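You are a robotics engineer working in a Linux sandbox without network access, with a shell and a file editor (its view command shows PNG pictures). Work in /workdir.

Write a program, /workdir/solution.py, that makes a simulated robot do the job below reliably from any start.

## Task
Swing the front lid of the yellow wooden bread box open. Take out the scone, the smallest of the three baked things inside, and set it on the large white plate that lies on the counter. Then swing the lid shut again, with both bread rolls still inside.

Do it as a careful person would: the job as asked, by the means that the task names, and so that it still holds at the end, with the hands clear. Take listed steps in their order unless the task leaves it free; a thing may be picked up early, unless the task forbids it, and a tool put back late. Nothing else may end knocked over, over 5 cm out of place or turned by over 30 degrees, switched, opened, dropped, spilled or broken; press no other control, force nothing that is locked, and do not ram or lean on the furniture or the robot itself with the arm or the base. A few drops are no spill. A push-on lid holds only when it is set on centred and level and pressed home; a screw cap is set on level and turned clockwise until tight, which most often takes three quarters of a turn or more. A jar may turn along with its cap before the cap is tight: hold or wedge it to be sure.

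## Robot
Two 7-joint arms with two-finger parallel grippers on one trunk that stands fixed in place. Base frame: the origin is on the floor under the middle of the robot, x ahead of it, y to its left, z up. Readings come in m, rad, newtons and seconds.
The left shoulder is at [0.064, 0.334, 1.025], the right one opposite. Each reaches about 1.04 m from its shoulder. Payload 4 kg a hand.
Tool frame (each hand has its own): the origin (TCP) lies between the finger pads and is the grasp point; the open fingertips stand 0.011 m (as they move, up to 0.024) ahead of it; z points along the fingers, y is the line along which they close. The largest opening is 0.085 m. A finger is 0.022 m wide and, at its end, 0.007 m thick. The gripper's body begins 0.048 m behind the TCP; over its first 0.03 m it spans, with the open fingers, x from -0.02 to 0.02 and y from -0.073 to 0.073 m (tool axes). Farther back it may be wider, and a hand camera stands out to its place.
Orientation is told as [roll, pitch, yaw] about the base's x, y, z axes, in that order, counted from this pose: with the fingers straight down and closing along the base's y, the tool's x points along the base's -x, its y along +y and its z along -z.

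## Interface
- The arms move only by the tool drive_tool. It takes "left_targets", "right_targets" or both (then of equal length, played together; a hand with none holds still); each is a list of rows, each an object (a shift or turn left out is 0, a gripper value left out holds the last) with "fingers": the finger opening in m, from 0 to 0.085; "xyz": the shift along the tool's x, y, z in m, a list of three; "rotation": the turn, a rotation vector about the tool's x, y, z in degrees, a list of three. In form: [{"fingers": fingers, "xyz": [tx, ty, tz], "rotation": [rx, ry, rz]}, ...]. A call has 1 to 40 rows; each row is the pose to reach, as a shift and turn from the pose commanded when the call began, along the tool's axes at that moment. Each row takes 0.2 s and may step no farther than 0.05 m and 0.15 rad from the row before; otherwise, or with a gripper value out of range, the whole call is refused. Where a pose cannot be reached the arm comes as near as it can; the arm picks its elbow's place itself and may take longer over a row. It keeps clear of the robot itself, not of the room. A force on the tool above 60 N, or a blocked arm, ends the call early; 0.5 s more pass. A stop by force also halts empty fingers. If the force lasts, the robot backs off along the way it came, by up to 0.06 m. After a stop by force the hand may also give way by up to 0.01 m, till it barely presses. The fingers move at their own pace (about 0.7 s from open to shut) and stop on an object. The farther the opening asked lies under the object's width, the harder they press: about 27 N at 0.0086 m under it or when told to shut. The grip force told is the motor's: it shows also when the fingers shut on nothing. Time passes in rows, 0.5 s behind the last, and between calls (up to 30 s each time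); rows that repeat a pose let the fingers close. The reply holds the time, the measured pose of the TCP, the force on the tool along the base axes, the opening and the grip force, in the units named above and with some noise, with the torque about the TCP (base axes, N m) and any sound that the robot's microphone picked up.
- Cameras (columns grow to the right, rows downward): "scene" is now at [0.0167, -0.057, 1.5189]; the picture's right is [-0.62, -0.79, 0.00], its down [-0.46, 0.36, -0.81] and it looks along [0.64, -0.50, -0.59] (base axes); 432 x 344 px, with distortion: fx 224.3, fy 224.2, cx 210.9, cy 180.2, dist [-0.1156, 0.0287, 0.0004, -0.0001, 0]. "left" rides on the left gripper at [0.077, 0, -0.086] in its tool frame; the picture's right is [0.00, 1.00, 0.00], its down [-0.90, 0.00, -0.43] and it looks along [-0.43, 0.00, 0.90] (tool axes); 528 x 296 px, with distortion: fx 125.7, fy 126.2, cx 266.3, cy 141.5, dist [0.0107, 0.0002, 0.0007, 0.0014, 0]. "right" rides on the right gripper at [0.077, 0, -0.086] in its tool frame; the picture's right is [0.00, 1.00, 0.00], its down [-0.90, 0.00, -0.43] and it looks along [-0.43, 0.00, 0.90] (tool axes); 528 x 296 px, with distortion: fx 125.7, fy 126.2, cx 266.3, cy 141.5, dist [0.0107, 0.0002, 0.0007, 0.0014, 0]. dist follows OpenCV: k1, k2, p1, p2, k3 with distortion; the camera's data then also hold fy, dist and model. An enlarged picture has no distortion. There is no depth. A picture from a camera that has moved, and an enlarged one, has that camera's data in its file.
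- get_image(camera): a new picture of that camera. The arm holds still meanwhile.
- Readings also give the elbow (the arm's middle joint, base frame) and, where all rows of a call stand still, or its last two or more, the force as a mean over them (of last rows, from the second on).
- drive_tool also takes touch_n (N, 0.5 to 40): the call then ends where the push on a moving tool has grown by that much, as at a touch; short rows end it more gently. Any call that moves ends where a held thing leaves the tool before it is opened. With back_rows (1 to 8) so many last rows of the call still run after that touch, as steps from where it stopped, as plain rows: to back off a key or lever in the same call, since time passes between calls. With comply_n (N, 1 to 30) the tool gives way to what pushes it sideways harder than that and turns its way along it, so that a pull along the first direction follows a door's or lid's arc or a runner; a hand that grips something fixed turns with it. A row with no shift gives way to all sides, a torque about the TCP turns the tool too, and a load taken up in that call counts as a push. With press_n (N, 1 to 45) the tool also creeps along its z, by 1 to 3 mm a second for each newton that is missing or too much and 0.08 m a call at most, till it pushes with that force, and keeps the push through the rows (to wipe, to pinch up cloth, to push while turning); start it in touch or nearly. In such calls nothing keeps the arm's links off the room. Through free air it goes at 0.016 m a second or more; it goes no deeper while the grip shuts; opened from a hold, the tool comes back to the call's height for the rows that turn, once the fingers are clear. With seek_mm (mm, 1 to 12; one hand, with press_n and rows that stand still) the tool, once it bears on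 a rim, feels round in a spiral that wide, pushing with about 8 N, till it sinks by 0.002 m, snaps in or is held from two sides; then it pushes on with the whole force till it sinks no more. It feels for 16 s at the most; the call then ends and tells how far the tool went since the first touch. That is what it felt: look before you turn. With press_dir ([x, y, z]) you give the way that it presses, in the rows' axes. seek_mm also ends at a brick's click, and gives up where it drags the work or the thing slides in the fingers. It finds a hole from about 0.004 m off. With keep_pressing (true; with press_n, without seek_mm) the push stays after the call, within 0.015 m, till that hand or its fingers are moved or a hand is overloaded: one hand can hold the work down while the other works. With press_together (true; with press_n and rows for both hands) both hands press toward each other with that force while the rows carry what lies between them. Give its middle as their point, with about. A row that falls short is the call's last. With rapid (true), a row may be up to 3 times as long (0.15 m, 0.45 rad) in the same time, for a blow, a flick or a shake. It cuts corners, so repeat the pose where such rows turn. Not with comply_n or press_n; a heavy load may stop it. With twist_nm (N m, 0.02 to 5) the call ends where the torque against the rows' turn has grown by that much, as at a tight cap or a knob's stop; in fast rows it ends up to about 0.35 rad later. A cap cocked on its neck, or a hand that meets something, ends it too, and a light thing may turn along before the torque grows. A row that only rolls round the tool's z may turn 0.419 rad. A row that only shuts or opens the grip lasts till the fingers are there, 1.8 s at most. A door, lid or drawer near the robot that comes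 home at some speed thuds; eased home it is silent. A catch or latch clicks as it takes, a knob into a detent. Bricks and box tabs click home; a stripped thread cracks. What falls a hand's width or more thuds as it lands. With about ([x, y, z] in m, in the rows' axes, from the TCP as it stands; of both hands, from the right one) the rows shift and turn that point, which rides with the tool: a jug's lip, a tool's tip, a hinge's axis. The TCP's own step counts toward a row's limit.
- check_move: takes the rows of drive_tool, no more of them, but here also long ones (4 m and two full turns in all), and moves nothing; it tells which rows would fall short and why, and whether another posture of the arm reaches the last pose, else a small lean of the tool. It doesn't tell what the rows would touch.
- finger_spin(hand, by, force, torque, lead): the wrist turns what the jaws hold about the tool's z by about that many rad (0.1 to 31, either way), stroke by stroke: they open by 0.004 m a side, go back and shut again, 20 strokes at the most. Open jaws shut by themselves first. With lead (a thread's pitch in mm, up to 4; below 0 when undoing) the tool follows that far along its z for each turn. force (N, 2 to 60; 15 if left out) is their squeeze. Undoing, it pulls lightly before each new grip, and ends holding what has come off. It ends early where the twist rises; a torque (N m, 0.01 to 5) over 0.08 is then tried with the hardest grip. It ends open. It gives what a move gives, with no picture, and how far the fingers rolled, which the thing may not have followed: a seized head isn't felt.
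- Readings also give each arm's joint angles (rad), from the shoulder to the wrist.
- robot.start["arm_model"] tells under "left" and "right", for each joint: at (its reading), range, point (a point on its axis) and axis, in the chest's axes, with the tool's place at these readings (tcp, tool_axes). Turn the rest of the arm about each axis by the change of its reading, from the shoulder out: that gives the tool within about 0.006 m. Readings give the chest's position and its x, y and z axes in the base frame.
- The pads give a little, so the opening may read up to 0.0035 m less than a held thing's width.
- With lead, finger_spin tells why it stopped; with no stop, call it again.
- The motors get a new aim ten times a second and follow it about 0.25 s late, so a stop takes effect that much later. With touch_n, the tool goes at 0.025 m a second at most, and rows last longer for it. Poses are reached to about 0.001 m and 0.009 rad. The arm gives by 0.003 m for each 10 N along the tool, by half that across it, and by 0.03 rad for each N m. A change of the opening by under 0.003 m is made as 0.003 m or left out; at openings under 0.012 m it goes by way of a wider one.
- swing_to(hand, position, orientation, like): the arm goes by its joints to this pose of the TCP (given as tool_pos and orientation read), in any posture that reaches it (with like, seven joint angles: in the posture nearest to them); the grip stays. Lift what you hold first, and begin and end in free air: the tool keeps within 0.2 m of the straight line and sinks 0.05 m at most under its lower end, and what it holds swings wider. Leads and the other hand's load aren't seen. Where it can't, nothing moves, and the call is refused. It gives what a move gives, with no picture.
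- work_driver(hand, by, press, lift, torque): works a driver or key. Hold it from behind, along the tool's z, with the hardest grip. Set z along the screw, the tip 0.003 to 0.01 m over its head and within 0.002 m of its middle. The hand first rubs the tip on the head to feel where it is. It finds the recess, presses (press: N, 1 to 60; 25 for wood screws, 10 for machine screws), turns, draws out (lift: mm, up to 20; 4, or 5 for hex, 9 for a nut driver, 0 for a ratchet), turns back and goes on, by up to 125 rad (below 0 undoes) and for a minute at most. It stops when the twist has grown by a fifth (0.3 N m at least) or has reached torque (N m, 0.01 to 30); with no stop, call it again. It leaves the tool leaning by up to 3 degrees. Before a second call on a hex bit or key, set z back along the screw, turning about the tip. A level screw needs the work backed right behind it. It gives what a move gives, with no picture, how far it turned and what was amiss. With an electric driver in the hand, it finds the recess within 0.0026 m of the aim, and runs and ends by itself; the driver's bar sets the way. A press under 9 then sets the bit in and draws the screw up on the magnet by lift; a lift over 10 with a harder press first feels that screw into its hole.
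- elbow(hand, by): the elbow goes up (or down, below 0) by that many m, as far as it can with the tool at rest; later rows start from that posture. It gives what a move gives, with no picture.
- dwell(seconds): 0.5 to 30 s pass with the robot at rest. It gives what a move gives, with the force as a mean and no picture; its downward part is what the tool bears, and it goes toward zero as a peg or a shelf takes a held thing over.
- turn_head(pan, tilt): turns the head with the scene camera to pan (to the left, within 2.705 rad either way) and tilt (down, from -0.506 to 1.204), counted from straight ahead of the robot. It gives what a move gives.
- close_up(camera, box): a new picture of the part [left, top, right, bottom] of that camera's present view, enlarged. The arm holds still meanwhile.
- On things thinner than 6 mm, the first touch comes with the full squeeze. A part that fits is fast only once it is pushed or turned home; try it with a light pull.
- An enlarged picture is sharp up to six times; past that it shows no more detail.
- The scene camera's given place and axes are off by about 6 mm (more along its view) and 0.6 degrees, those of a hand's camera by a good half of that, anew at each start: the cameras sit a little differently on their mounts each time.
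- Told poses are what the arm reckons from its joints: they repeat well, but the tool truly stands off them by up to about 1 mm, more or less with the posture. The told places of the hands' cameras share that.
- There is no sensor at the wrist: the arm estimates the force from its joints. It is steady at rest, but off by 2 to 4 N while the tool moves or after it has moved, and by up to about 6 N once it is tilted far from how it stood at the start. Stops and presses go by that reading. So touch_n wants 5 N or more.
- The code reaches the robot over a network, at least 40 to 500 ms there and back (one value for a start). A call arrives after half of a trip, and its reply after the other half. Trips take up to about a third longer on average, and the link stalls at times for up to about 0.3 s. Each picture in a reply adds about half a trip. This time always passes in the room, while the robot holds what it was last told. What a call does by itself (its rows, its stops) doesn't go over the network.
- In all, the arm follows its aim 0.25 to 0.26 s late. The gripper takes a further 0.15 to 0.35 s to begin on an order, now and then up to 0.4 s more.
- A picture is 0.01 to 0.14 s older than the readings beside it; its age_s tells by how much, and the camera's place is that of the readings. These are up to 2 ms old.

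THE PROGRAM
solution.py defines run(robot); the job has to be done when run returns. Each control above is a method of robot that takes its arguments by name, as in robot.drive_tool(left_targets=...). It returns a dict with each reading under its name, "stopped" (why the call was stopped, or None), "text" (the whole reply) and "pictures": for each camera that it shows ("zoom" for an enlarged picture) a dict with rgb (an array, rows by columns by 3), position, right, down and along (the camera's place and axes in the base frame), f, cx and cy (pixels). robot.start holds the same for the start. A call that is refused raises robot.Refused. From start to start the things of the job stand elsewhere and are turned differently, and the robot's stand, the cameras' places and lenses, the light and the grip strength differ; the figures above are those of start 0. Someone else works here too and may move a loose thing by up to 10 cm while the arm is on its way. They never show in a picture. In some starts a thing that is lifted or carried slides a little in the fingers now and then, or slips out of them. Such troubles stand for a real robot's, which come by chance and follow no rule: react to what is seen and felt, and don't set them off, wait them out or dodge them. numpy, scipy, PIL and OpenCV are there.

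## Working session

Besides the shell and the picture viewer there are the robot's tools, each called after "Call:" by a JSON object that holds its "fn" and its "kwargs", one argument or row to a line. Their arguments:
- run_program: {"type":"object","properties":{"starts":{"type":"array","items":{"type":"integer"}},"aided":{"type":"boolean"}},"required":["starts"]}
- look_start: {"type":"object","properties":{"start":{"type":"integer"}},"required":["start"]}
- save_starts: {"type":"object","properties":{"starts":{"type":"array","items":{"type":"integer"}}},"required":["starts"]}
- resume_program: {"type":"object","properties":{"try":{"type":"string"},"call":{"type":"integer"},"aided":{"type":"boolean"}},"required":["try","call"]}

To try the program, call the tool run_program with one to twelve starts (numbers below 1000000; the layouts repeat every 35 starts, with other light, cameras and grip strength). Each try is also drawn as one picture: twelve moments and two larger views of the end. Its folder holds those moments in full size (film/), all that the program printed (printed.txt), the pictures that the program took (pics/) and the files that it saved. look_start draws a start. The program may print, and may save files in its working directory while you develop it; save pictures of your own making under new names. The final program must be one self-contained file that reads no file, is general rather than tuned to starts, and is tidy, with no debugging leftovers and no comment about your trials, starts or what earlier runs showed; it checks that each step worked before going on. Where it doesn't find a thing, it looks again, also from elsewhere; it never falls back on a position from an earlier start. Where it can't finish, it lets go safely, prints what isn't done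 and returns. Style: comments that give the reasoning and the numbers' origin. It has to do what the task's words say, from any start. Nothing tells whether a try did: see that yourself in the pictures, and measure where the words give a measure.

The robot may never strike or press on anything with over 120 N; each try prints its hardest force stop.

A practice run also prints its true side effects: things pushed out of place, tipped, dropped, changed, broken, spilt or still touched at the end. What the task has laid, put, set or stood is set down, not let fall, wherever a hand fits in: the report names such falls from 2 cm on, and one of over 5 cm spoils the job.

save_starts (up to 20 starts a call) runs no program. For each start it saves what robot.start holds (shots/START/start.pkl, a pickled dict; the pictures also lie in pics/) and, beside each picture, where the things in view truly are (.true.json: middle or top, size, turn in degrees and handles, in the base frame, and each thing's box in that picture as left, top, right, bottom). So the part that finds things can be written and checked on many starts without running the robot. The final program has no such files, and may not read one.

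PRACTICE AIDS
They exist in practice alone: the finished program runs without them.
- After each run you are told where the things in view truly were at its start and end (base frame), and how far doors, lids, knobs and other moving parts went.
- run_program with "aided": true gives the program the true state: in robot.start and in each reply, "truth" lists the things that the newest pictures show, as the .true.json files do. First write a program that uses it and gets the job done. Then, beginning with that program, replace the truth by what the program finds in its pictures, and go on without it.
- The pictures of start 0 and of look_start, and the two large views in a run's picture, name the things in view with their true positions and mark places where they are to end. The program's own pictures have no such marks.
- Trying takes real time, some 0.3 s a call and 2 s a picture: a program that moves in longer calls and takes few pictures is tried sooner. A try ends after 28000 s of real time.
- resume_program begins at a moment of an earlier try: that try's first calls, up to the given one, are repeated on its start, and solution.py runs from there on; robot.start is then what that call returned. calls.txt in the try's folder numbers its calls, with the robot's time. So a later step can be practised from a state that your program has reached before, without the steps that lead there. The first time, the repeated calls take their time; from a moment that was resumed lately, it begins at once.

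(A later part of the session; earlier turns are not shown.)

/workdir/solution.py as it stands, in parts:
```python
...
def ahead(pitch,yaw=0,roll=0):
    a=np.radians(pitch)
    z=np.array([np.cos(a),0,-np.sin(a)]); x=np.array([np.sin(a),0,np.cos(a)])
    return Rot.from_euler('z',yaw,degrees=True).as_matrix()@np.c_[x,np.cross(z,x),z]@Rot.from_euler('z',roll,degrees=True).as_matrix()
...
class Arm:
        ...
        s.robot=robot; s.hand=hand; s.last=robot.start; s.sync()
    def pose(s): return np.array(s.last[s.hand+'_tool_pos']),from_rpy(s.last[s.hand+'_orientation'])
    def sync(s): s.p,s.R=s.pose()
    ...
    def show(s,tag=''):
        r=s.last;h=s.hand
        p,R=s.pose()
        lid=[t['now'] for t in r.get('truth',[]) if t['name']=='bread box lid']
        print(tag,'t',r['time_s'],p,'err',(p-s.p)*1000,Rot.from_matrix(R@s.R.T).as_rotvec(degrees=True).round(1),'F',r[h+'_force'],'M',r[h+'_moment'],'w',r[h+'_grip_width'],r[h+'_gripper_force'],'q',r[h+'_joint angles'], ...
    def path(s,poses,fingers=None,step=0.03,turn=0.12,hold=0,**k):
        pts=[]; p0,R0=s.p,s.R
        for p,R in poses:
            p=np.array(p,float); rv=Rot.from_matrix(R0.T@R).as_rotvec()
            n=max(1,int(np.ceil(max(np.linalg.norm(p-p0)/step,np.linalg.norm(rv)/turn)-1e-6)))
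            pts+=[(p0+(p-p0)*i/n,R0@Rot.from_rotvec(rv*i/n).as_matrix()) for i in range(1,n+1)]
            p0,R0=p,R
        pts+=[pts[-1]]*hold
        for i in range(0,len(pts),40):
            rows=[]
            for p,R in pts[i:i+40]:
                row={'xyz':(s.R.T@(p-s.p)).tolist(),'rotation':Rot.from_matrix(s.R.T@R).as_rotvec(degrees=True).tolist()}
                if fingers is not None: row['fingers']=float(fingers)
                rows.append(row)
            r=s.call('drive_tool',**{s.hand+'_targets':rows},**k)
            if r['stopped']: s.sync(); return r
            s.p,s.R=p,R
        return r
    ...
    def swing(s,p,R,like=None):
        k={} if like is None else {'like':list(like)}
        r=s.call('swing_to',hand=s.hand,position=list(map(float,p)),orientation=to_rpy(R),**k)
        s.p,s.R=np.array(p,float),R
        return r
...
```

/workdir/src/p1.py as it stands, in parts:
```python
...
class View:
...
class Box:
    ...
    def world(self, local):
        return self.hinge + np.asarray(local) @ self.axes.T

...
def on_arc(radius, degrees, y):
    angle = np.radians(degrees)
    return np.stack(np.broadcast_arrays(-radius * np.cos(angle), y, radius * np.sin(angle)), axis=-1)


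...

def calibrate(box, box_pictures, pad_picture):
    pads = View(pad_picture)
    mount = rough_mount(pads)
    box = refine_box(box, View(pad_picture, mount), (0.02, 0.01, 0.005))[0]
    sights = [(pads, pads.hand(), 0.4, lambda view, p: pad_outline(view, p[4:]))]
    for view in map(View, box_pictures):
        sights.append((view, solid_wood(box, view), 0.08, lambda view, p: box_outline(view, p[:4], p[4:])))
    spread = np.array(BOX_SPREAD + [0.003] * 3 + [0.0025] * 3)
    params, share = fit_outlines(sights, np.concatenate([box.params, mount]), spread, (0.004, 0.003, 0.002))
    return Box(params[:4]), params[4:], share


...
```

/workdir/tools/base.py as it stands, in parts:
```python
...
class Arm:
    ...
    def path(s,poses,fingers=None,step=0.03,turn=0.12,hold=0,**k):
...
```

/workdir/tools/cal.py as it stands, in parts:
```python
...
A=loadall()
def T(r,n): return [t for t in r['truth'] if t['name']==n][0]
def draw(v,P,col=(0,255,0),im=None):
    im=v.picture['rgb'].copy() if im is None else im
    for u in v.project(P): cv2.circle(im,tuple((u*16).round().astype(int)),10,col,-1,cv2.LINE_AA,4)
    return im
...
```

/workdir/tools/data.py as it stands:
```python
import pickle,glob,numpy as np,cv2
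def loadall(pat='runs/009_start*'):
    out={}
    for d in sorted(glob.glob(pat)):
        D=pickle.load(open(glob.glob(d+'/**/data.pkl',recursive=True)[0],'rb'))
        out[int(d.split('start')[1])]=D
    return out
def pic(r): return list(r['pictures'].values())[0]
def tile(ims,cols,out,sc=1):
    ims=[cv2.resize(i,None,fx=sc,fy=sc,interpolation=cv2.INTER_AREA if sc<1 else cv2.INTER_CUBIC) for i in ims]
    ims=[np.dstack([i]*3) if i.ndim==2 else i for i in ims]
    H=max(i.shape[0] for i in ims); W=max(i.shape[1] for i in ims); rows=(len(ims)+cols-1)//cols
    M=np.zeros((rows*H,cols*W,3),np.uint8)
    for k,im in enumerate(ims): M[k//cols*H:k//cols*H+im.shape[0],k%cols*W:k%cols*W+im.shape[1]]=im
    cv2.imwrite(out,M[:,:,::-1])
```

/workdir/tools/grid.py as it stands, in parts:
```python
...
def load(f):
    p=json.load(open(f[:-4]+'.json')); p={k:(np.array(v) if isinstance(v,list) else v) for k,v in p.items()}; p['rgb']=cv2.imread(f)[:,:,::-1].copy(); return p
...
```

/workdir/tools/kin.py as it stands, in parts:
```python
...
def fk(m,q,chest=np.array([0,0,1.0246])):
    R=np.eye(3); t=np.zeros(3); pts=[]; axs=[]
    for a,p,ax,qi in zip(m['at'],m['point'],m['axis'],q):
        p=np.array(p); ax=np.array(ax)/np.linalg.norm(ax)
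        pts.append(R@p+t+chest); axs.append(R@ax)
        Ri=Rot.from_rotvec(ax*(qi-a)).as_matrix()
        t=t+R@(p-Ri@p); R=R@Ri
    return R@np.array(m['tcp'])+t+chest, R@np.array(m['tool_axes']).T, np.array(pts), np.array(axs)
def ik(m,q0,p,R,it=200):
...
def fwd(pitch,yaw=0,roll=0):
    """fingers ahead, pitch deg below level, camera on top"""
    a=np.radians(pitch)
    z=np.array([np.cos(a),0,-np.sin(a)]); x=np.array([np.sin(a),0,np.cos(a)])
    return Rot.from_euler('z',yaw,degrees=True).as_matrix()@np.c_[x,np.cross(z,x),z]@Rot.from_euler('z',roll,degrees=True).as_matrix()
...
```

View /workdir/view/a.png

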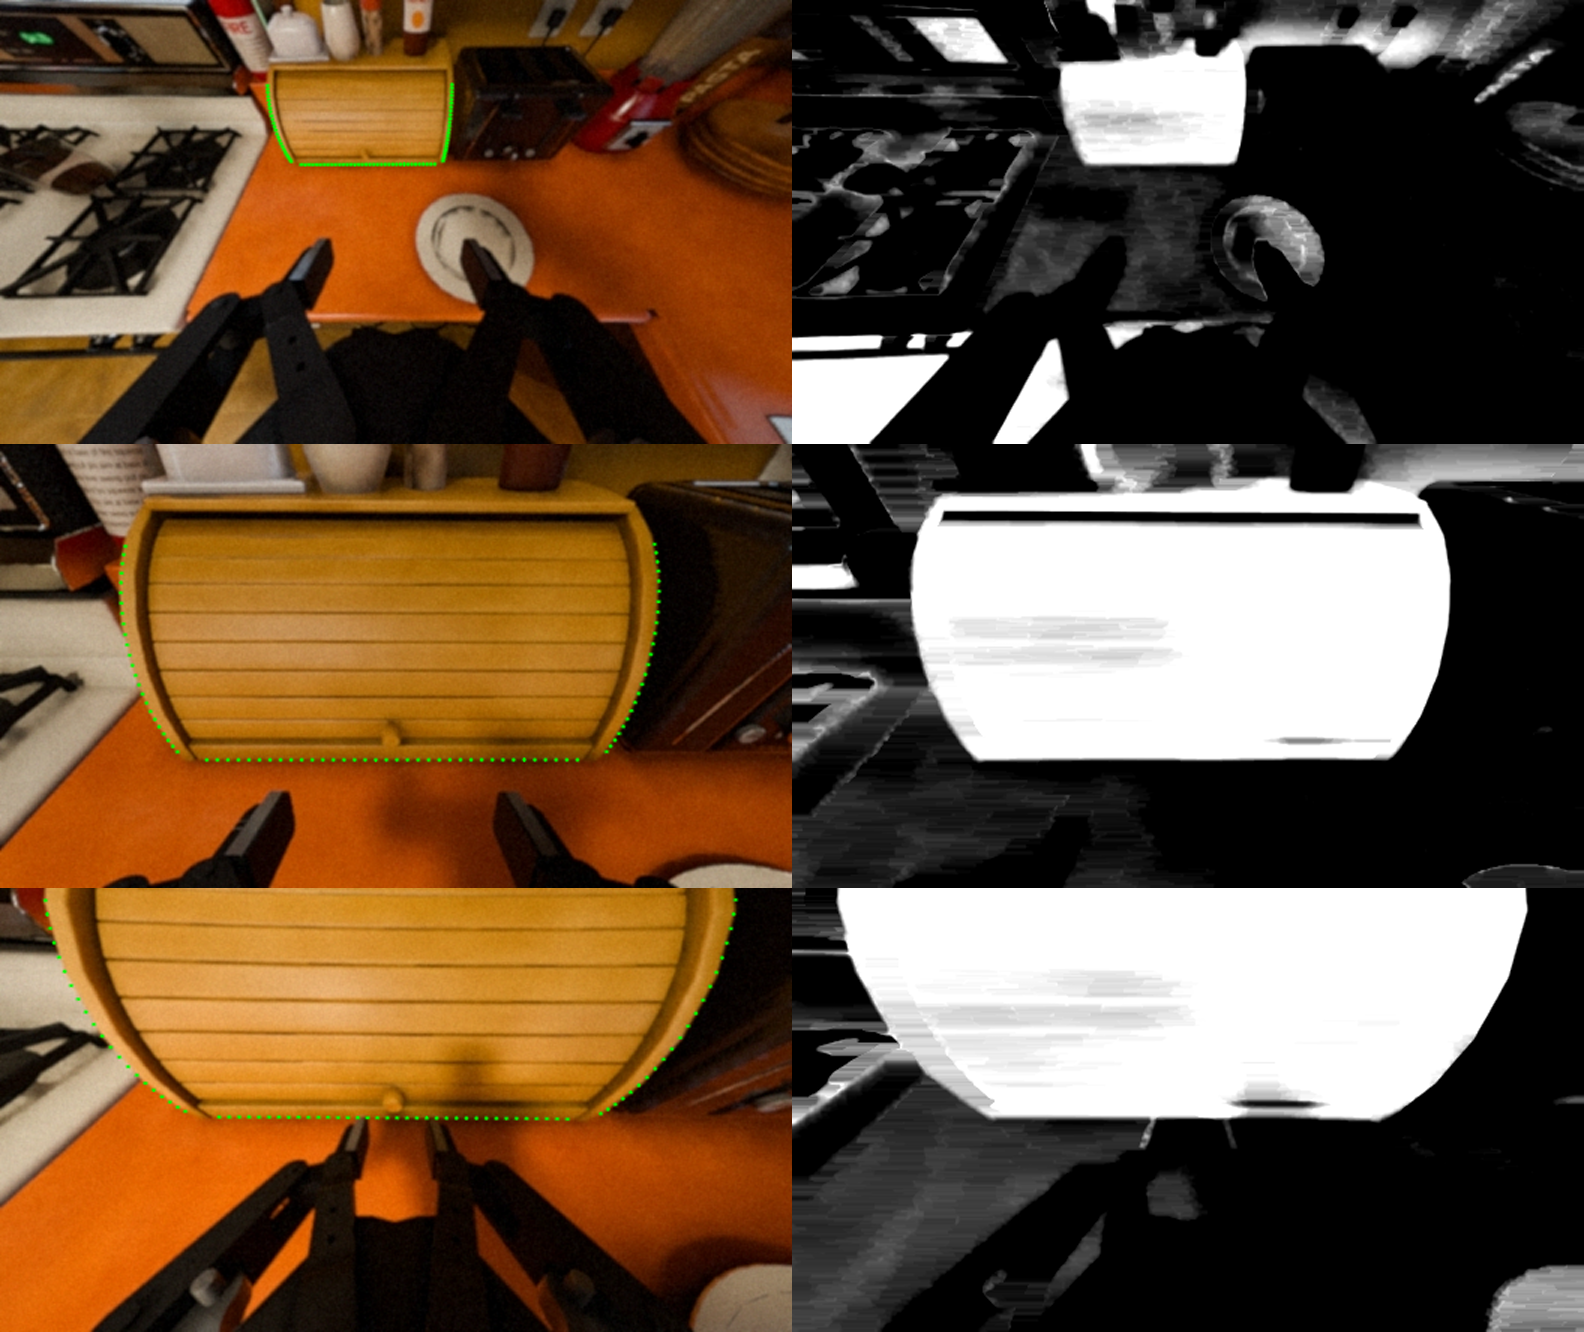

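```bash
cd /workdir && cat > tools/t1.py <<'E'
import sys,time; sys.path[:0]=['tools','src']
from data import *
from p1 import *
from cal import draw,T,A
C=pickle.load(open('tools/C.pkl','rb'))
ims=[]
for s,D in A.items():
    b,m=C[s]; v=View(pic(D['nearz']),m)
    k=b.world(on_arc(np.linspace(0.148,0.175,5),6.3,0.0)); print(s,(k[2]-[0,T(D['ready'],'bread box lid')['pivot'][1],0])*1000,v.tool*1000)
    im=draw(v,k)
    im=draw(v,v.tool+np.array([[x,y,0.019] for x in (-.011,0,.006) for y in (-.02,0,.02)])@v.tool_axes.T,(0,0,255),im)
    ims.append(im[40:220,170:360])
tile(ims,4,'view/a.png',2)
E
python tools/t1.py
```

```text
0 [824.2  -3.  949.8] [ 774.8 -300.2  975. ]
1 [823.5   0.4 949.5] [ 773.7 -249.8  975.4]
12 [825.1  -2.3 948.9] [ 775.8 -250.2  975. ]
22 [823.7   1.8 948.5] [ 774.2 -300.4  974.7]
24 [824.8   0.9 945.5] [ 775.4 -350.3  974.3]
5 [823.7   0.2 948.8] [ 774.  -250.3  974.9]
8 [825.5  -2.6 951.4] [ 775.3 -349.5  973.9]
9 [825.3   7.6 953.9] [ 774.4 -249.3  974.6]
```

View /workdir/view/a.png

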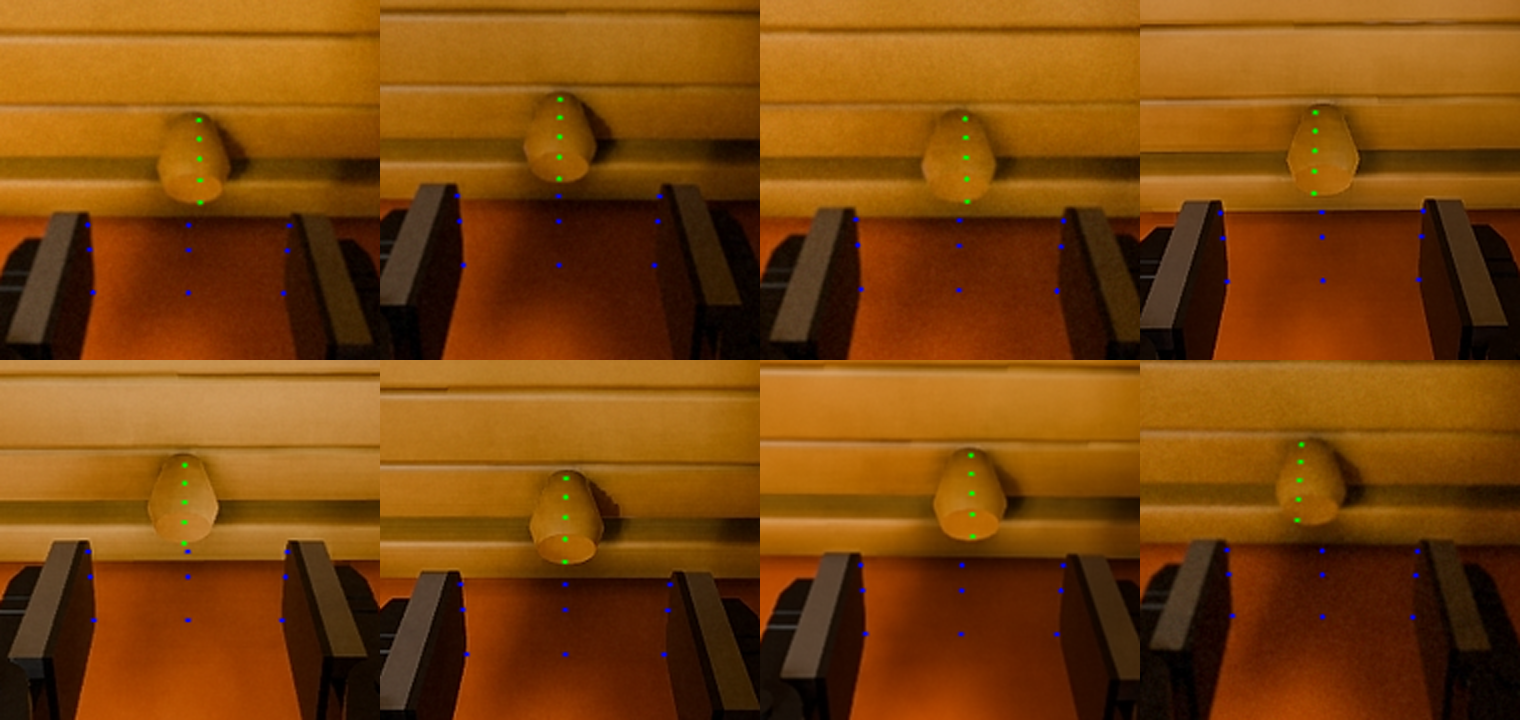

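```bash
cd /workdir && cat > tools/t2.py <<'E'
import sys,pickle; sys.path[:0]=['tools','src']
from kin import *
from data import *
np.set_printoptions(precision=3,suppress=True,linewidth=150)
A=loadall()
for n in ('farz','nearz','inz','in2z'): p=pic(A[0][n]); print(n,p['f'],p['cx'],p['cy'])
m=pickle.load(open('shots/0/start.pkl','rb'))['arm_model']['right']; print(m['range'])
for P,pitch in (((0.56,-0.33,1.15),20),((0.55,-0.33,1.17),22),((0.58,-0.33,1.15),20)):
    q,e=ik(m,[0,0,0,2.1,0,-0.4,0],np.array(P),fwd(pitch)); print(P,pitch,q,e,fk(m,q)[2][[3,5]])
    lo=np.full(3,9.);hi=-lo
    for s in range(35):
        st=pickle.load(open(f'shots/{s}/start.pkl','rb')); q0=np.array(st['right_joint angles']); mm=st['arm_model']['right']
        for t in np.linspace(0,1,21):
            p,R,pts,_=fk(mm,q0+(q-q0)*t)
            H=np.array([p+R@[0,0,0.011],p+R@[0.096,0,-0.1]])
            lo=np.minimum(lo,H.min(0)); hi=np.maximum(hi,H.max(0))
    print(lo,hi)
for P,pitch in (((0.70,-.3,1.03),22),((0.81,-.3,0.957),28),((0.88,-.3,1.073),20),((0.88,-.3,1.073),25),((0.85,-.3,1.03),24),((0.81,-.3,0.96),40),((0.96,-.14,0.966),15)):
    q,e=ik(m,[0,0.5,0,2.1,0,-0.4,0],np.array(P),fwd(pitch)); print(P,pitch,q,e)
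E
python tools/t2.py
```

```text
farz 198.2 265.5 204.5
nearz 312.7 265.4 102.6
inz 251.2 265.5 259.2
in2z 312.3 265.4 176.4
[[-3.05433, 3.05433], [-2.19911, 2.19911], [-3.05433, 3.05433], [0.03491, 2.53073], [-3.05433, 3.05433], [-2.04204, 2.04204], [-3.05433, 3.05433]]
(0.56, -0.33, 1.15) 20 [-0.003 -0.103  0.003  2.313  0.019 -0.29  -0.016] 6.272931924922995e-06 [[ 0.017 -0.335  1.443]
 [ 0.269 -0.33   1.256]]
[ 0.171 -0.541  1.043] [ 0.58  -0.13   1.359]
(0.55, -0.33, 1.17) 22 [ 0.007 -0.171  0.011  2.252  0.022 -0.126 -0.018] 2.0083176046176e-05 [[-0.011 -0.336  1.439]
 [ 0.263 -0.33   1.286]]
[ 0.171 -0.539  1.056] [ 0.567 -0.132  1.359]
(0.58, -0.33, 1.15) 20 [-0.004 -0.052  0.002  2.269  0.017 -0.296 -0.015] 4.088008150898044e-06 [[ 0.038 -0.335  1.445]
 [ 0.289 -0.33   1.256]]
[ 0.171 -0.542  1.045] [ 0.597 -0.127  1.359]
(0.7, -0.3, 1.03) 22 [ 0.124  0.435  0.056  2.111 -0.106 -0.591  0.039] 5.910841085294215e-07
(0.81, -0.3, 0.957) 28 [ 0.095  0.712  0.054  1.731 -0.084 -0.382  0.021] 1.0891487883595199e-05
(0.88, -0.3, 1.073) 20 [ 0.101  0.685  0.08   1.464 -0.087 -0.227  0.024] 7.27125406731534e-07
(0.88, -0.3, 1.073) 25 [ 0.108  0.675  0.096  1.391 -0.084 -0.056  0.015] 5.0422855788592895e-06
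(0.85, -0.3, 1.03) 24 [ 0.102  0.675  0.073  1.575 -0.087 -0.258  0.024] 5.63888969391837e-06
(0.81, -0.3, 0.96) 40 [ 0.109  0.681  0.087  1.551 -0.079  0.041  0.01 ] 7.85301949385284e-06
(0.96, -0.14, 0.966) 15 [ 0.476  1.097  0.391  1.103 -0.62  -0.301  0.184] 1.4227227388780776e-05
```

```bash
mkdir -p /workdir/src && cd /workdir && cat > src/sol.py <<'E'
"""Open the bread box, set the scone on the plate, and shut the box again.

The right hand does the work, with its fingers pointing ahead and its camera on top. Things are
found by laying their known outlines over the camera's pictures, and each step is checked in a
new picture or by the grip before the next begins. Lengths are in metres, angles in degrees.
"""
from collections import namedtuple

import cv2
import numpy as np
from scipy.ndimage import gaussian_filter1d, map_coordinates
from scipy.optimize import least_squares
from scipy.spatial.transform import Rotation

X, Y, Z = np.eye(3)

# The robot, from its description. The camera's axes (right, down, along) are columns in the tool frame.
FINGERS_DOWN = np.diag([-1.0, 1.0, -1.0])
CAMERA_AT = np.array([0.077, 0.0, -0.0865])
CAMERA_AXES = np.array([[0.0, -0.9029, -0.4298], [1.0, 0.0, 0.0], [0.0, -0.4298, 0.9029]])
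SHOULDER = np.array([0.064, -0.334, 1.025])
WRIST_BEHIND = 0.309
WIDE = 0.085
KNUCKLES_Y, KNUCKLES_BEHIND = 0.073, 0.06
PAD_TIP, PAD_LOW, PAD_TOP = 0.0084, -0.011, 0.0061

FOOT_X, FOOT_Z = -0.1562, -0.0205
SIDE_Y, SIDE_R, INNER_Y = 0.1991, 0.1591, 0.186
COUNTER_Z, FLOOR_Z = -0.022, -0.002
LID_R, LID_OPEN = 0.147, 50.0
KNOB_R, KNOB_ANGLE, KNOB_WIDTH = 0.163, 6.3, 0.0175
PLATE_R, PLATE_RIM, PLATE_WELL = 0.115, 0.022, 0.008
SCONE_R, ROLL_R, BUN_HEIGHT = 0.033, 0.044, 0.05

GRIP_HEIGHT = 0.037

Bun = namedtuple("Bun", "foot radius")


class Unfinished(Exception):
    """A step cannot be done, even after trying again."""


def unit(v):
    return v / np.linalg.norm(v, axis=-1, keepdims=True)


def ramp(value, zero, one):
    return np.clip((value - zero) / (one - zero), 0.0, 1.0)


def apart(a, b):
    return np.linalg.norm(a[..., :2] - b[..., :2], axis=-1)


def turned(axis, degrees):
    return Rotation.from_rotvec(np.radians(degrees) * axis).as_matrix()


def facing(pitch, yaw=0.0):
    return turned(Z, yaw) @ turned(Y, pitch) @ np.column_stack([Z, -Y, X])


def on_arc(radius, degrees, y):
    angle = np.radians(degrees)
    return np.stack(np.broadcast_arrays(-radius * np.cos(angle), y, radius * np.sin(angle)), axis=-1)


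def on_circle(radius, count=48):
    turn = np.linspace(0, 2 * np.pi, count, endpoint=False)
    return radius * np.column_stack([np.cos(turn), np.sin(turn), np.zeros(count)])


def grid(xs, ys, zs):
    return np.stack(np.meshgrid(xs, ys, zs), axis=-1).reshape(-1, 3)


class View:
    def __init__(self, picture, mount=np.zeros(6)):
        self.picture = picture
        told = np.column_stack([picture[k] for k in ("right", "down", "along")])
        self.axes = told @ Rotation.from_rotvec(mount[3:]).as_matrix()
        self.position = picture["position"] + told @ mount[:3]
        self.tool_axes = told @ CAMERA_AXES.T
        self.tool = picture["position"] - self.tool_axes @ CAMERA_AT
        self.rgb = cv2.GaussianBlur(picture["rgb"].astype(np.float32), (0, 0), 0.8)
        self.red, green, self.blue = self.rgb.transpose(2, 0, 1)
        self.hue = (green - self.blue) / np.maximum(self.red - self.blue, 10.0)
        self.pale = self.blue / (self.red + 10.0)

    def project(self, points):
        p = self.picture
        local = (points - self.position) @ self.axes
        depth = np.maximum(local[..., 2], 1e-3)
        x, y = local[..., 0] / depth, local[..., 1] / depth
        if "dist" in p:
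            k1, k2, p1, p2, _ = p["dist"]
            r2 = x * x + y * y
            gain = 1 + k1 * r2 + k2 * r2 * r2
            x, y = (x * gain + 2 * p1 * x * y + p2 * (r2 + 2 * x * x),
                    y * gain + 2 * p2 * x * y + p1 * (r2 + 2 * y * y))
        return np.stack([p["cx"] + p["f"] * x, p["cy"] + p.get("fy", p["f"]) * y], axis=-1)

    def remounted(self, points, mount):
        local = ((points - self.position) @ self.axes - mount[:3]) @ Rotation.from_rotvec(mount[3:]).as_matrix()
        return self.position + local @ self.axes.T

    def at_pixels(self, image, pixels):
        return map_coordinates(image, [pixels[..., 1], pixels[..., 0]], order=1, cval=np.nan)

    def at(self, image, points):
        return self.at_pixels(image, self.project(points))

    def wood(self):
        return ramp(self.hue, 0.40, 0.56) * ramp(self.pale, 0.72, 0.52) * ramp(self.red, 50, 110)

    def hand(self):
        return -np.sqrt(np.maximum(self.red - np.minimum(self.blue, 90), 0) + 10)

    def crust(self):
        return ramp(self.pale, 0.03, 0.35) * ramp(self.pale, 0.80, 0.62) * ramp(self.red, 50, 110)

    def china(self):
        return ramp(self.pale, 0.30, 0.62) * ramp(self.red, 50, 100)

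    def counter(self):
        return ramp(self.hue, 0.54, 0.46) * ramp(self.pale, 0.50, 0.30) * ramp(self.red, 30, 60)

    def outward(self, points, tangents, away):
        normals = unit(np.cross(tangents, points - self.position))
        return normals * np.sign(np.sum(normals * away, axis=-1, keepdims=True))

    def find_edges(self, image, points, normals, reach, least):
        pixels = self.project(points)
        across = unit(normals @ self.axes[:, :2])
        span = reach * self.picture["f"] / ((points - self.position) @ self.axes[:, 2])
        widest = int(np.clip(span.max(), 2, 60)) + 3
        steps = np.arange(-widest, widest + 0.1, 0.5)
        profile = self.at_pixels(image, pixels[:, None] + steps[:, None] * across[:, None])
        fall = np.nan_to_num(-2 * gaussian_filter1d(profile, 1.5, axis=1, order=1, mode="nearest"))
        weighted = fall * ramp(np.abs(steps) / np.maximum(span, 2)[:, None], 1.6, 0.4)
        best = np.clip(weighted.argmax(axis=1), 1, len(steps) - 2)
        before, peak, after = (fall[np.arange(len(best)), best + k] for k in (-1, 0, 1))
        offset = steps[best] + 0.25 * np.clip((after - before) / np.maximum(2 * peak - before - after, 1e-6), -1, 1)
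        return pixels + offset[:, None] * across, across, peak > least


def fit_outlines(sights, guess, spread, reaches):
    guess, spread = np.array(guess, float), np.array(spread)
    params = guess
    for reach in reaches:
        found = [view.find_edges(image, *outline(view, params), reach, least) for view, image, least, outline in sights]

        def misses(trial):
            parts = []
            for (view, _, _, outline), (pixels, across, seen) in zip(sights, found):
                points = outline(view, trial)[0]
                per_pixel = (points - view.position) @ view.axes[:, 2] / view.picture["f"]
                parts.append((np.sum((view.project(points) - pixels) * across, axis=1) * per_pixel)[seen])
            return np.concatenate(parts)

        def residuals(trial):
            scaled = misses(trial) / (reach / 4)
            return np.concatenate([np.sign(scaled) * np.sqrt(np.log1p(scaled ** 2)), (trial - guess) / spread])

        params = least_squares(residuals, params, x_scale=spread, max_nfev=15).x
    return params, np.sum(np.abs(misses(params)) < reaches[-1] / 2) / sum(len(f[2]) for f in found)


def pad_outline(view, mount):
    points, tangents, away = [], [], []
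    for side in (1, -1):
        y = side * WIDE / 2
        for start, end, out in (([-0.007, y, PAD_TIP], [0.005, y, PAD_TIP], Z),
                                ([PAD_LOW, y, -0.02], [PAD_LOW, y, 0.003], -X),
                                ([PAD_TOP, y + side * 0.002, 0.011], [PAD_TOP, y + side * 0.007, 0.011], Z)):
            points.append(np.linspace(start, end, 10))
            tangents.append(np.tile(np.subtract(end, start), (10, 1)))
            away.append(np.tile(out, (10, 1)))
    points, tangents, away = (np.vstack(part) @ view.tool_axes.T for part in (points, tangents, away))
    points = view.remounted(view.tool + points, mount)
    return points, view.outward(points, tangents, away)


def rough_mount(view):
    points, normals = pad_outline(view, np.zeros(6))
    steps = np.arange(-0.012, 0.0121, 0.001)
    shifts = grid(steps, steps, steps)
    moved = points - (shifts @ view.axes.T)[:, None]
    dark = view.hand()
    contrast = np.nan_to_num(view.at(dark, moved - 0.001 * normals) - view.at(dark, moved + 0.001 * normals))
    return np.concatenate([shifts[np.minimum(contrast, 4).mean(axis=1).argmax()], np.zeros(3)])


class Box:
    SPREAD = [0.03, 0.03, 0.03, 5.0]

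    def __init__(self, params):
        self.params = np.array(params, float)
        self.hinge, self.yaw = self.params[:3], self.params[3]
        self.axes = turned(Z, self.yaw)
        self.counter = self.hinge[2] + COUNTER_Z

    def world(self, local):
        return self.hinge + np.asarray(local) @ self.axes.T

    def local(self, points):
        return (points - self.hinge) @ self.axes

    def holds(self, points):
        local = self.local(points)
        return (local[..., 0] > FOOT_X) & (np.abs(local[..., 1]) < SIDE_Y)

    def floor_spots(self):
        return self.world(grid(np.arange(-0.15, 0.05, 0.005), np.arange(-0.155, 0.156, 0.005), FLOOR_Z))


def box_outline(view, params, mount=np.zeros(6)):
    box = Box(params)
    angles = np.linspace(-2, 60, 24)
    foot = np.linspace([FOOT_X, -0.18, FOOT_Z], [FOOT_X, 0.18, FOOT_Z], 36)
    points = np.vstack([foot, on_arc(SIDE_R, angles, SIDE_Y), on_arc(SIDE_R, angles, -SIDE_Y)])
    tangents = np.vstack([np.tile(Y, (36, 1))] + [on_arc(1.0, angles + 90, 0.0)] * 2)
    away = np.vstack([np.tile(-X - Z, (36, 1)), np.tile(Y, (24, 1)), np.tile(-Y, (24, 1))])
    points = view.remounted(box.world(points), mount)
    return points, view.outward(points, tangents @ box.axes.T, away @ box.axes.T)


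def solid_wood(box, view):
    stripe = 0.03 * view.picture["f"] / np.linalg.norm(box.world([FOOT_X, 0, 0]) - view.position)
    return cv2.morphologyEx(view.wood(), cv2.MORPH_CLOSE, np.ones((1, int(stripe) | 1), np.uint8))


def refine_box(box, view, reaches):
    params, share = fit_outlines([(view, solid_wood(box, view), 0.08, box_outline)], box.params, Box.SPREAD, reaches)
    return Box(params), share


def search_box(view):
    wood = cv2.GaussianBlur(view.wood(), (0, 0), 1.5)
    angles = np.linspace(0, 60, 5)
    inner = np.vstack([on_arc(LID_R, angles, y) for y in np.linspace(-0.18, 0.18, 5)])
    outer = [np.linspace([FOOT_X - 0.02, -0.19, FOOT_Z], [FOOT_X - 0.02, 0.19, FOOT_Z], 5),
             on_arc(SIDE_R, angles, SIDE_Y + 0.025), on_arc(SIDE_R, angles, -SIDE_Y - 0.025)]
    hinges = grid(np.arange(0.7, 1.16, 0.02), np.arange(-0.8, 0.2, 0.015), np.arange(0.78, 1.08, 0.02))

    def woodenness(points, yaw, unseen):
        return np.nan_to_num(view.at(wood, hinges[:, None] + points @ turned(Z, yaw).T), nan=unseen).mean(axis=1)

    found = []
    for yaw in range(-30, 31, 10):
        score = woodenness(inner, yaw, 0) - np.mean([woodenness(points, yaw, 0.5) for points in outer], axis=0)
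        for index in np.argsort(-score)[:2]:
            if score[index] > 0.5:
                found.append(refine_box(Box([*hinges[index], yaw]), view, (0.03, 0.015, 0.008)))
    box, share = max(found, key=lambda fit: fit[1], default=(None, 0))
    return box if share > 0.6 else None


def calibrate(box, pad_picture, other_pictures):
    pads = View(pad_picture)
    mount = rough_mount(pads)
    box = refine_box(box, View(pad_picture, mount), (0.02, 0.01, 0.005))[0]
    sights = [(pads, pads.hand(), 0.4, lambda view, p: pad_outline(view, p[4:]))]
    for view in map(View, [pad_picture, *other_pictures]):
        sights.append((view, solid_wood(box, view), 0.08, lambda view, p: box_outline(view, p[:4], p[4:])))
    spread = Box.SPREAD + [0.003] * 3 + [0.0025] * 3
    params, share = fit_outlines(sights, np.concatenate([box.params, mount]), spread, (0.004, 0.003, 0.002))
    return Box(params[:4]), params[4:], share


def lid_angle(box, view):
    angles = np.arange(-6, 66, 0.1)
    light = np.log(view.at(view.red, box.world(on_arc(LID_R, angles[:, None], np.linspace(-0.16, 0.16, 64)))) + 20)
    step = np.median(np.nan_to_num(gaussian_filter1d(light, 10, axis=0, order=1)), axis=1)
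    return angles[step.argmax()]


def search_plate(view, counter):
    china, orange = view.china(), view.counter()
    centres = grid(np.arange(0.3, 1.0, 0.008), np.arange(-1.0, 0.3, 0.008), counter + PLATE_RIM)[:, None]
    rim = view.at(china, centres + on_circle(PLATE_R - 0.01, 24))
    beyond = view.at(orange, centres + on_circle(PLATE_R + 0.01, 24))
    x, y, z = centres[np.nan_to_num(rim * beyond).mean(axis=1).argmax(), 0]

    def outline(view, params):
        points = [params[0], params[1], z] + on_circle(params[2])
        return points, view.outward(points, np.cross(Z, on_circle(1.0)), on_circle(1.0))

    (x, y, _), share = fit_outlines([(view, china - orange, 0.15, outline)],
                                    [x, y, PLATE_R], [0.02, 0.02, 0.002], (0.015, 0.008))
    print('plate', x, y, share)  # DEV
    return np.array([x, y, counter + PLATE_WELL]) if share > 0.3 else None


def bun_outline(view, params, ground):
    x, y, radius, height = params
    radius, half = abs(radius), abs(height) / 2
    centre = np.array([x, y, ground + half])
    distance = np.linalg.norm(centre - view.position)
    around = across_sight(view, centre, 48)
    extent = np.full((48, 1), radius)
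    for _ in range(3):
        lean = np.minimum(extent / distance, 0.9)
        normals = around * np.sqrt(1 - lean ** 2) - (centre - view.position) / distance * lean
        flat, up = np.linalg.norm(normals[:, :2], axis=1, keepdims=True) + 1e-9, np.abs(normals[:, 2:])
        extent = ((radius * flat) ** 1.5 + (half * up) ** 1.5) ** (1 / 1.5)
    level = normals * [1, 1, 0] / flat * radius * np.sqrt(radius * flat / extent)
    rise = Z * np.sign(normals[:, 2:]) * half * np.sqrt(half * up / extent)
    return centre + level + rise, normals


def across_sight(view, centres, count):
    sight = unit(centres - view.position)
    side = unit(np.cross(sight, Z))
    cos, sin, _ = on_circle(1.0, count).T
    return np.multiply.outer(cos, side) + np.multiply.outer(sin, np.cross(side, sight))


def search_buns(view, spots, on_china=False):
    crust = view.crust()
    edges = view.red - 2 * view.blue if on_china else view.blue + 0.6 * view.red
    centres = spots + Z * BUN_HEIGHT / 2
    around = across_sight(view, centres, 12)
    inner = np.mean([view.at(crust, centres + r * around) for r in (0.008, 0.016, 0.022)], axis=(0, 1))
    score = np.nan_to_num(inner - np.nan_to_num(view.at(crust, centres + 0.05 * around), nan=0.3).mean(axis=0))
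    buns = []
    while score.max() > 0.3:
        seed = score.max()  # DEV
        spot = spots[score.argmax()]
        sight = (view, edges, 2.0, lambda view, params: bun_outline(view, params, spot[2]))
        fits = [fit_outlines([sight], [*spot[:2], radius, BUN_HEIGHT], [0.02, 0.02, 0.008, 0.004], (0.012, 0.007, 0.004))
                for radius in (SCONE_R, ROLL_R)]
        (x, y, radius, _), share = max(fits, key=lambda fit: fit[1])
        bun = Bun(np.array([x, y, spot[2]]), radius)
        print('  bun', round(seed, 2), [(f[0].round(4), round(f[1], 2)) for f in fits])  # DEV
        if share > 0.55 and radius > 0.024 and all(apart(bun.foot, other.foot) > 0.06 for other in buns):
            buns.append(bun)
        score[(apart(spots, spot) < 0.05) | (apart(spots, bun.foot) < 0.05)] = 0
    return sorted(buns, key=lambda bun: bun.radius)


class Arm:
    def __init__(self, robot, side):
        self.robot, self.side = robot, side
        self.reading = robot.start
        self.aim = self.pose()

    def read(self, name):
        return self.reading[f"{self.side}_{name}"]

    def pose(self):
        turn = Rotation.from_euler("xyz", self.read("orientation")).as_matrix()
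        return np.array(self.read("tool_pos")), turn @ FINGERS_DOWN

    def follow(self, poses, fingers=None, step=0.03, loaded=False, **guard):
        if not loaded:
            self.aim = self.pose()
        path = [self.aim]
        for position, axes in poses:
            start, start_axes = path[-1]
            turn = Rotation.from_matrix(start_axes.T @ axes).as_rotvec()
            count = 1 + int(max(np.linalg.norm(position - start) / step, np.linalg.norm(turn) / (4 * step)))
            path += [(start + (position - start) * k / count,
                      start_axes @ Rotation.from_rotvec(turn * k / count).as_matrix()) for k in range(1, count + 1)]
        for first in range(1, len(path), 40):
            part, (start, start_axes) = path[first:first + 40], self.aim
            rows = [{"xyz": ((position - start) @ start_axes).tolist(),
                     "rotation": Rotation.from_matrix(start_axes.T @ axes).as_rotvec(degrees=True).tolist(),
                     **({} if fingers is None else {"fingers": fingers})} for position, axes in part]
            self.reading = self.robot.drive_tool(**{self.side + "_targets": rows}, **guard)
            self.show(part[-1])  # DEV
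            if self.reading["stopped"]:
                self.aim = self.pose()
                return False
            self.aim = part[-1]
        return True

    def show(self, aim):  # DEV
        r = self.reading  # DEV
        print('t', r['time_s'], self.pose()[0], 'err', ((self.pose()[0] - aim[0]) * 1000).round(1), 'F', self.read('force'), 'w', self.read('grip_width'), self.read('gripper_force'), 'q', np.round(self.read('joint angles'), 2), r['stopped'] or '', [l for l in r['text'].split('\n') if not l.startswith(('left_', 'right_', 'right joints', 'left joints', 'stopped', 'chest', 'head', 'time_s'))] or '')  # DEV

    def miss(self, position):
        return np.linalg.norm(self.pose()[0] - position)

    def go(self, position, axes=None, **options):
        for _ in range(2):
            self.follow([(position, self.pose()[1] if axes is None else axes)], **options)
            if self.miss(position) < 0.006:
                return
        raise Unfinished(f"the {self.side} hand could not get to {np.round(position, 2)}")

    def shift(self, by, **options):
        self.go(self.pose()[0] + by, **options)

    def set_fingers(self, opening):
        rows = [{"fingers": float(opening)}] * 3
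        self.reading = self.robot.drive_tool(**{self.side + "_targets": rows})
        self.show(self.aim)  # DEV

    def swing(self, position, axes, like):
        orientation = Rotation.from_matrix(axes @ FINGERS_DOWN).as_euler("xyz")
        self.reading = self.robot.swing_to(hand=self.side, position=position.tolist(),
                                           orientation=orientation.tolist(), like=like)
        self.show((position, axes))  # DEV
        if self.miss(position) > 0.02:
            raise Unfinished(f"the {self.side} arm could not swing to {np.round(position, 2)}")


def easy_yaw(position, pitch, wanted):
    for yaw in sorted(range(-70, 71, 2), key=lambda yaw: abs(yaw - wanted)):
        wrist = position - WRIST_BEHIND * facing(pitch, yaw)[:, 2]
        if np.linalg.norm(wrist - SHOULDER) > 0.33:
            return yaw
    return wanted


LEFT_REST = np.array([0.36, 0.33, 1.25])
LOOKOUT = np.array([0.56, -0.33, 1.15])
LOOKOUT_JOINTS = [0.0, -0.1, 0.0, 2.3, 0.0, -0.3, 0.0]


class Job:
    def __init__(self, robot):
        self.robot = robot
        self.arm = Arm(robot, "right")
        self.mount = np.zeros(6)
        self.box = self.plate = self.scone = None
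        self.yaw = 0.0

    def picture(self, of=None):
        if of is None:
            return self.robot.get_image(camera="right")["pictures"]["right"]
        lens, (position, axes) = self.robot.start["pictures"]["right"], self.arm.pose()
        local = ((of - position) @ axes - CAMERA_AT) @ CAMERA_AXES
        pixels = [lens["cx"], lens["cy"]] + lens["f"] * local[:, :2] / np.maximum(local[:, 2:], 0.01)
        pixels = np.clip(pixels, 0, lens["rgb"].shape[1::-1])
        frame = [int(side) for side in (*pixels.min(axis=0), *pixels.max(axis=0))]
        return self.robot.close_up(camera="right", box=frame)["pictures"]["zoom"]

    def look(self, of=None):
        return View(self.picture(of), self.mount)

    def stand_before_box(self, local, pitch):
        self.arm.go(self.box.world(local), self.box.axes @ facing(pitch), fingers=WIDE)

    def front_picture(self, aside=0.0):
        self.stand_before_box([-0.275, aside, 0.085], 20)
        corners = self.box.world(np.vstack([on_arc(SIDE_R + 0.01, np.linspace(-5, 70, 6), y) for y in (-0.22, 0.22)]))
        position, axes = self.arm.pose()
        return self.picture(np.vstack([corners, position - 0.025 * (axes[:, 0] + axes[:, 2])]))

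    def survey(self):
        for yaw in (0, 25, -25):
            self.arm.go(LOOKOUT, facing(20, yaw), fingers=WIDE)
            overview = self.picture()
            self.box = search_box(View(overview))
            if self.box is None:
                continue
            front = self.front_picture()
            self.stand_before_box([-0.21, 0, 0.043], 28)
            self.box, self.mount, share = calibrate(self.box, front, [overview, self.picture()])
            print('box', self.box.params, self.mount, share)  # DEV
            if share > 0.6:
                return lid_angle(self.box, View(front, self.mount))
        raise Unfinished("the bread box was not found")

    def look_at_lid(self):
        view = View(self.front_picture(), self.mount)
        box, share = refine_box(self.box, view, (0.008, 0.004))
        print('refit', (box.params - self.box.params) * [1000, 1000, 1000, 1], share, 'lid', lid_angle(box, view))  # DEV
        if share < 0.5 or apart(box.hinge, self.box.hinge) > 0.006:
            return self.survey()
        return lid_angle(box, view)

    def knob_pose(self, angle, back=0.0):
        axes = self.box.axes @ facing(np.interp(angle, [0, LID_OPEN], [28, 20]))
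        return self.box.world(on_arc(KNOB_R, KNOB_ANGLE + angle, 0.0)) - (0.015 + back) * axes[:, 2], axes

    def swing_lid(self, start, end):
        arm = self.arm
        arm.go(*self.knob_pose(start, 0.05), fingers=0.04)
        arm.follow([self.knob_pose(start)], touch_n=10)
        arm.set_fingers(0.01)
        if abs(arm.read("grip_width") - KNOB_WIDTH) < 0.005:
            angles = np.linspace(start, end, 2 + int(abs(end - start) / 2.5))[1:]
            arc = [self.knob_pose(angle) for angle in angles]
            if arm.follow(arc[:-2], loaded=True):
                arm.follow(arc[-2:], loaded=True, touch_n=8)
        arm.set_fingers(0.04)
        arm.shift(-0.05 * arm.pose()[1][:, 2])

    def set_lid(self, angle, goal, push, slack):
        for _ in range(3):
            self.swing_lid(np.clip(angle, 0, LID_OPEN), goal + push)
            angle = self.look_at_lid()
            if abs(angle - goal) < slack:
                return
        raise Unfinished(f"the lid stays at {angle:.0f} degrees")

    def open_lid(self):
        left = Arm(self.robot, "left")
        left.go(LEFT_REST, step=0.04)
        self.arm.swing(LOOKOUT, facing(20), LOOKOUT_JOINTS)
        self.set_lid(self.survey(), LID_OPEN, 0.0, 3.0)

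    def shut_lid(self):
        self.set_lid(self.look_at_lid(), 0.0, -1.0, 1.5)

    def buns_in_box(self, count):
        for aside in (0.0, 0.07, -0.07):
            buns = search_buns(View(self.front_picture(aside), self.mount), self.box.floor_spots())
            if len(buns) == count:
                break
        return buns

    def head_view(self):
        return View(self.robot.get_image(camera="scene")["pictures"]["scene"])

    def find_plate(self):
        for look in (self.look, self.head_view):
            plate = search_plate(look(), self.box.counter)
            if plate is not None:
                return plate
        return None

    def grasp_pose(self, foot):
        x, y, _ = self.box.local(foot)
        overlap = abs(y) + KNUCKLES_Y + 0.012 - INNER_Y
        self.yaw = self.box.yaw + np.sign(y) * np.degrees(np.clip(overlap / KNUCKLES_BEHIND, 0, 0.4))
        position = self.box.world([min(x, -0.023), y, FLOOR_Z + GRIP_HEIGHT])
        return position, facing(15, self.yaw), turned(Z, self.yaw) @ -X

    def squeeze(self):
        for opening in np.arange(0.07, 0.03, -0.003):
            self.arm.set_fingers(opening)
            if self.arm.read("gripper_force") > 3.0:
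                return True
        return False

    def pick(self, scone):
        arm = self.arm
        for gap in (0.11, 0.06):
            position, axes, back = self.grasp_pose(scone.foot)
            arm.go(position + gap * back + 0.008 * Z, axes, fingers=WIDE)
            around = scone.foot + grid([-0.06, 0.06], [-0.09, 0.09], [0, 0.07])
            spots = self.box.floor_spots()
            seen = search_buns(self.look(around), spots[apart(spots, scone.foot) < 0.03])
            if not seen or apart(seen[0].foot, scone.foot) > 0.015:
                return False
            scone = seen[0]
        position, axes, back = self.grasp_pose(scone.foot)
        arm.follow([(position + 0.03 * back + 0.008 * Z, axes), (position + 0.012 * back, axes), (position, axes)], touch_n=8)
        return self.squeeze()

    def holding(self):
        return self.arm.read("gripper_force") > 1.0

    def serve_scone(self):
        arm = self.arm
        buns = self.buns_in_box(3)
        if len(buns) != 3:
            raise Unfinished("the three baked things were not made out")
        self.plate = self.find_plate()
        if not self.pick(buns[0]):
            raise Unfinished("pick")
        position, axes = arm.pose()
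        back = turned(Z, self.yaw) @ -X
        out = position + 0.008 * Z + back * (self.box.local(position)[0] + 0.215)
        arm.follow([(position + 0.008 * Z + 0.005 * back, axes), (out, axes)], step=0.015)
        self.look()  # DEV
        for _ in range(4):
            hover = np.array([*self.plate[:2], self.box.counter + PLATE_RIM + 0.051])
            self.yaw = easy_yaw(hover, 22, self.yaw)
            hover -= turned(Z, self.yaw) @ X * 0.008
            arm.go(hover, facing(22, self.yaw), step=0.015)
            self.head_view()  # DEV
            plate = self.find_plate()
            moved, self.plate = apart(plate, self.plate), plate
            if moved < 0.015:
                break
        arm.follow([(np.array([*hover[:2], self.plate[2] + 0.039]), facing(22, self.yaw))], step=0.004, touch_n=5)
        self.look()  # DEV
        arm.set_fingers(WIDE)
        arm.shift(0.05 * Z)
        arm.go(arm.pose()[0] + 0.05 * Z, facing(45, self.yaw))
        view = self.look(self.plate + on_circle(PLATE_R + 0.03))
        self.plate = search_plate(view, self.box.counter)
        spots = self.plate + grid(np.arange(-0.1, 0.1, 0.005), np.arange(-0.1, 0.1, 0.005), 0.0)
        print(search_buns(view, spots[apart(spots, self.plate) < 0.1], True))
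        print(self.buns_in_box(2))


def run(robot):
    np.set_printoptions(precision=4, suppress=True, linewidth=200)  # DEV
    job = Job(robot)
    steps = [("open the lid", job.open_lid), ("set the scone on the plate", job.serve_scone),
             ("shut the lid", job.shut_lid)]
    for done, (_, step) in enumerate(steps):
        try:
            step()
        except (Unfinished, robot.Refused) as reason:
            print(f"Not done: {', '.join(name for name, _ in steps[done:])} ({reason}).")
            return
    print("Done: the scone is on the plate, and the lid is shut on both rolls.")
E
cp src/sol.py solution.py; python -c "
import sys; sys.path[:0]=['tools']
import solution as s, base, numpy as np
print(np.abs(s.facing(20,10)-base.ahead(20,10)).max())"
```

```text
1.1102230246251565e-16
```

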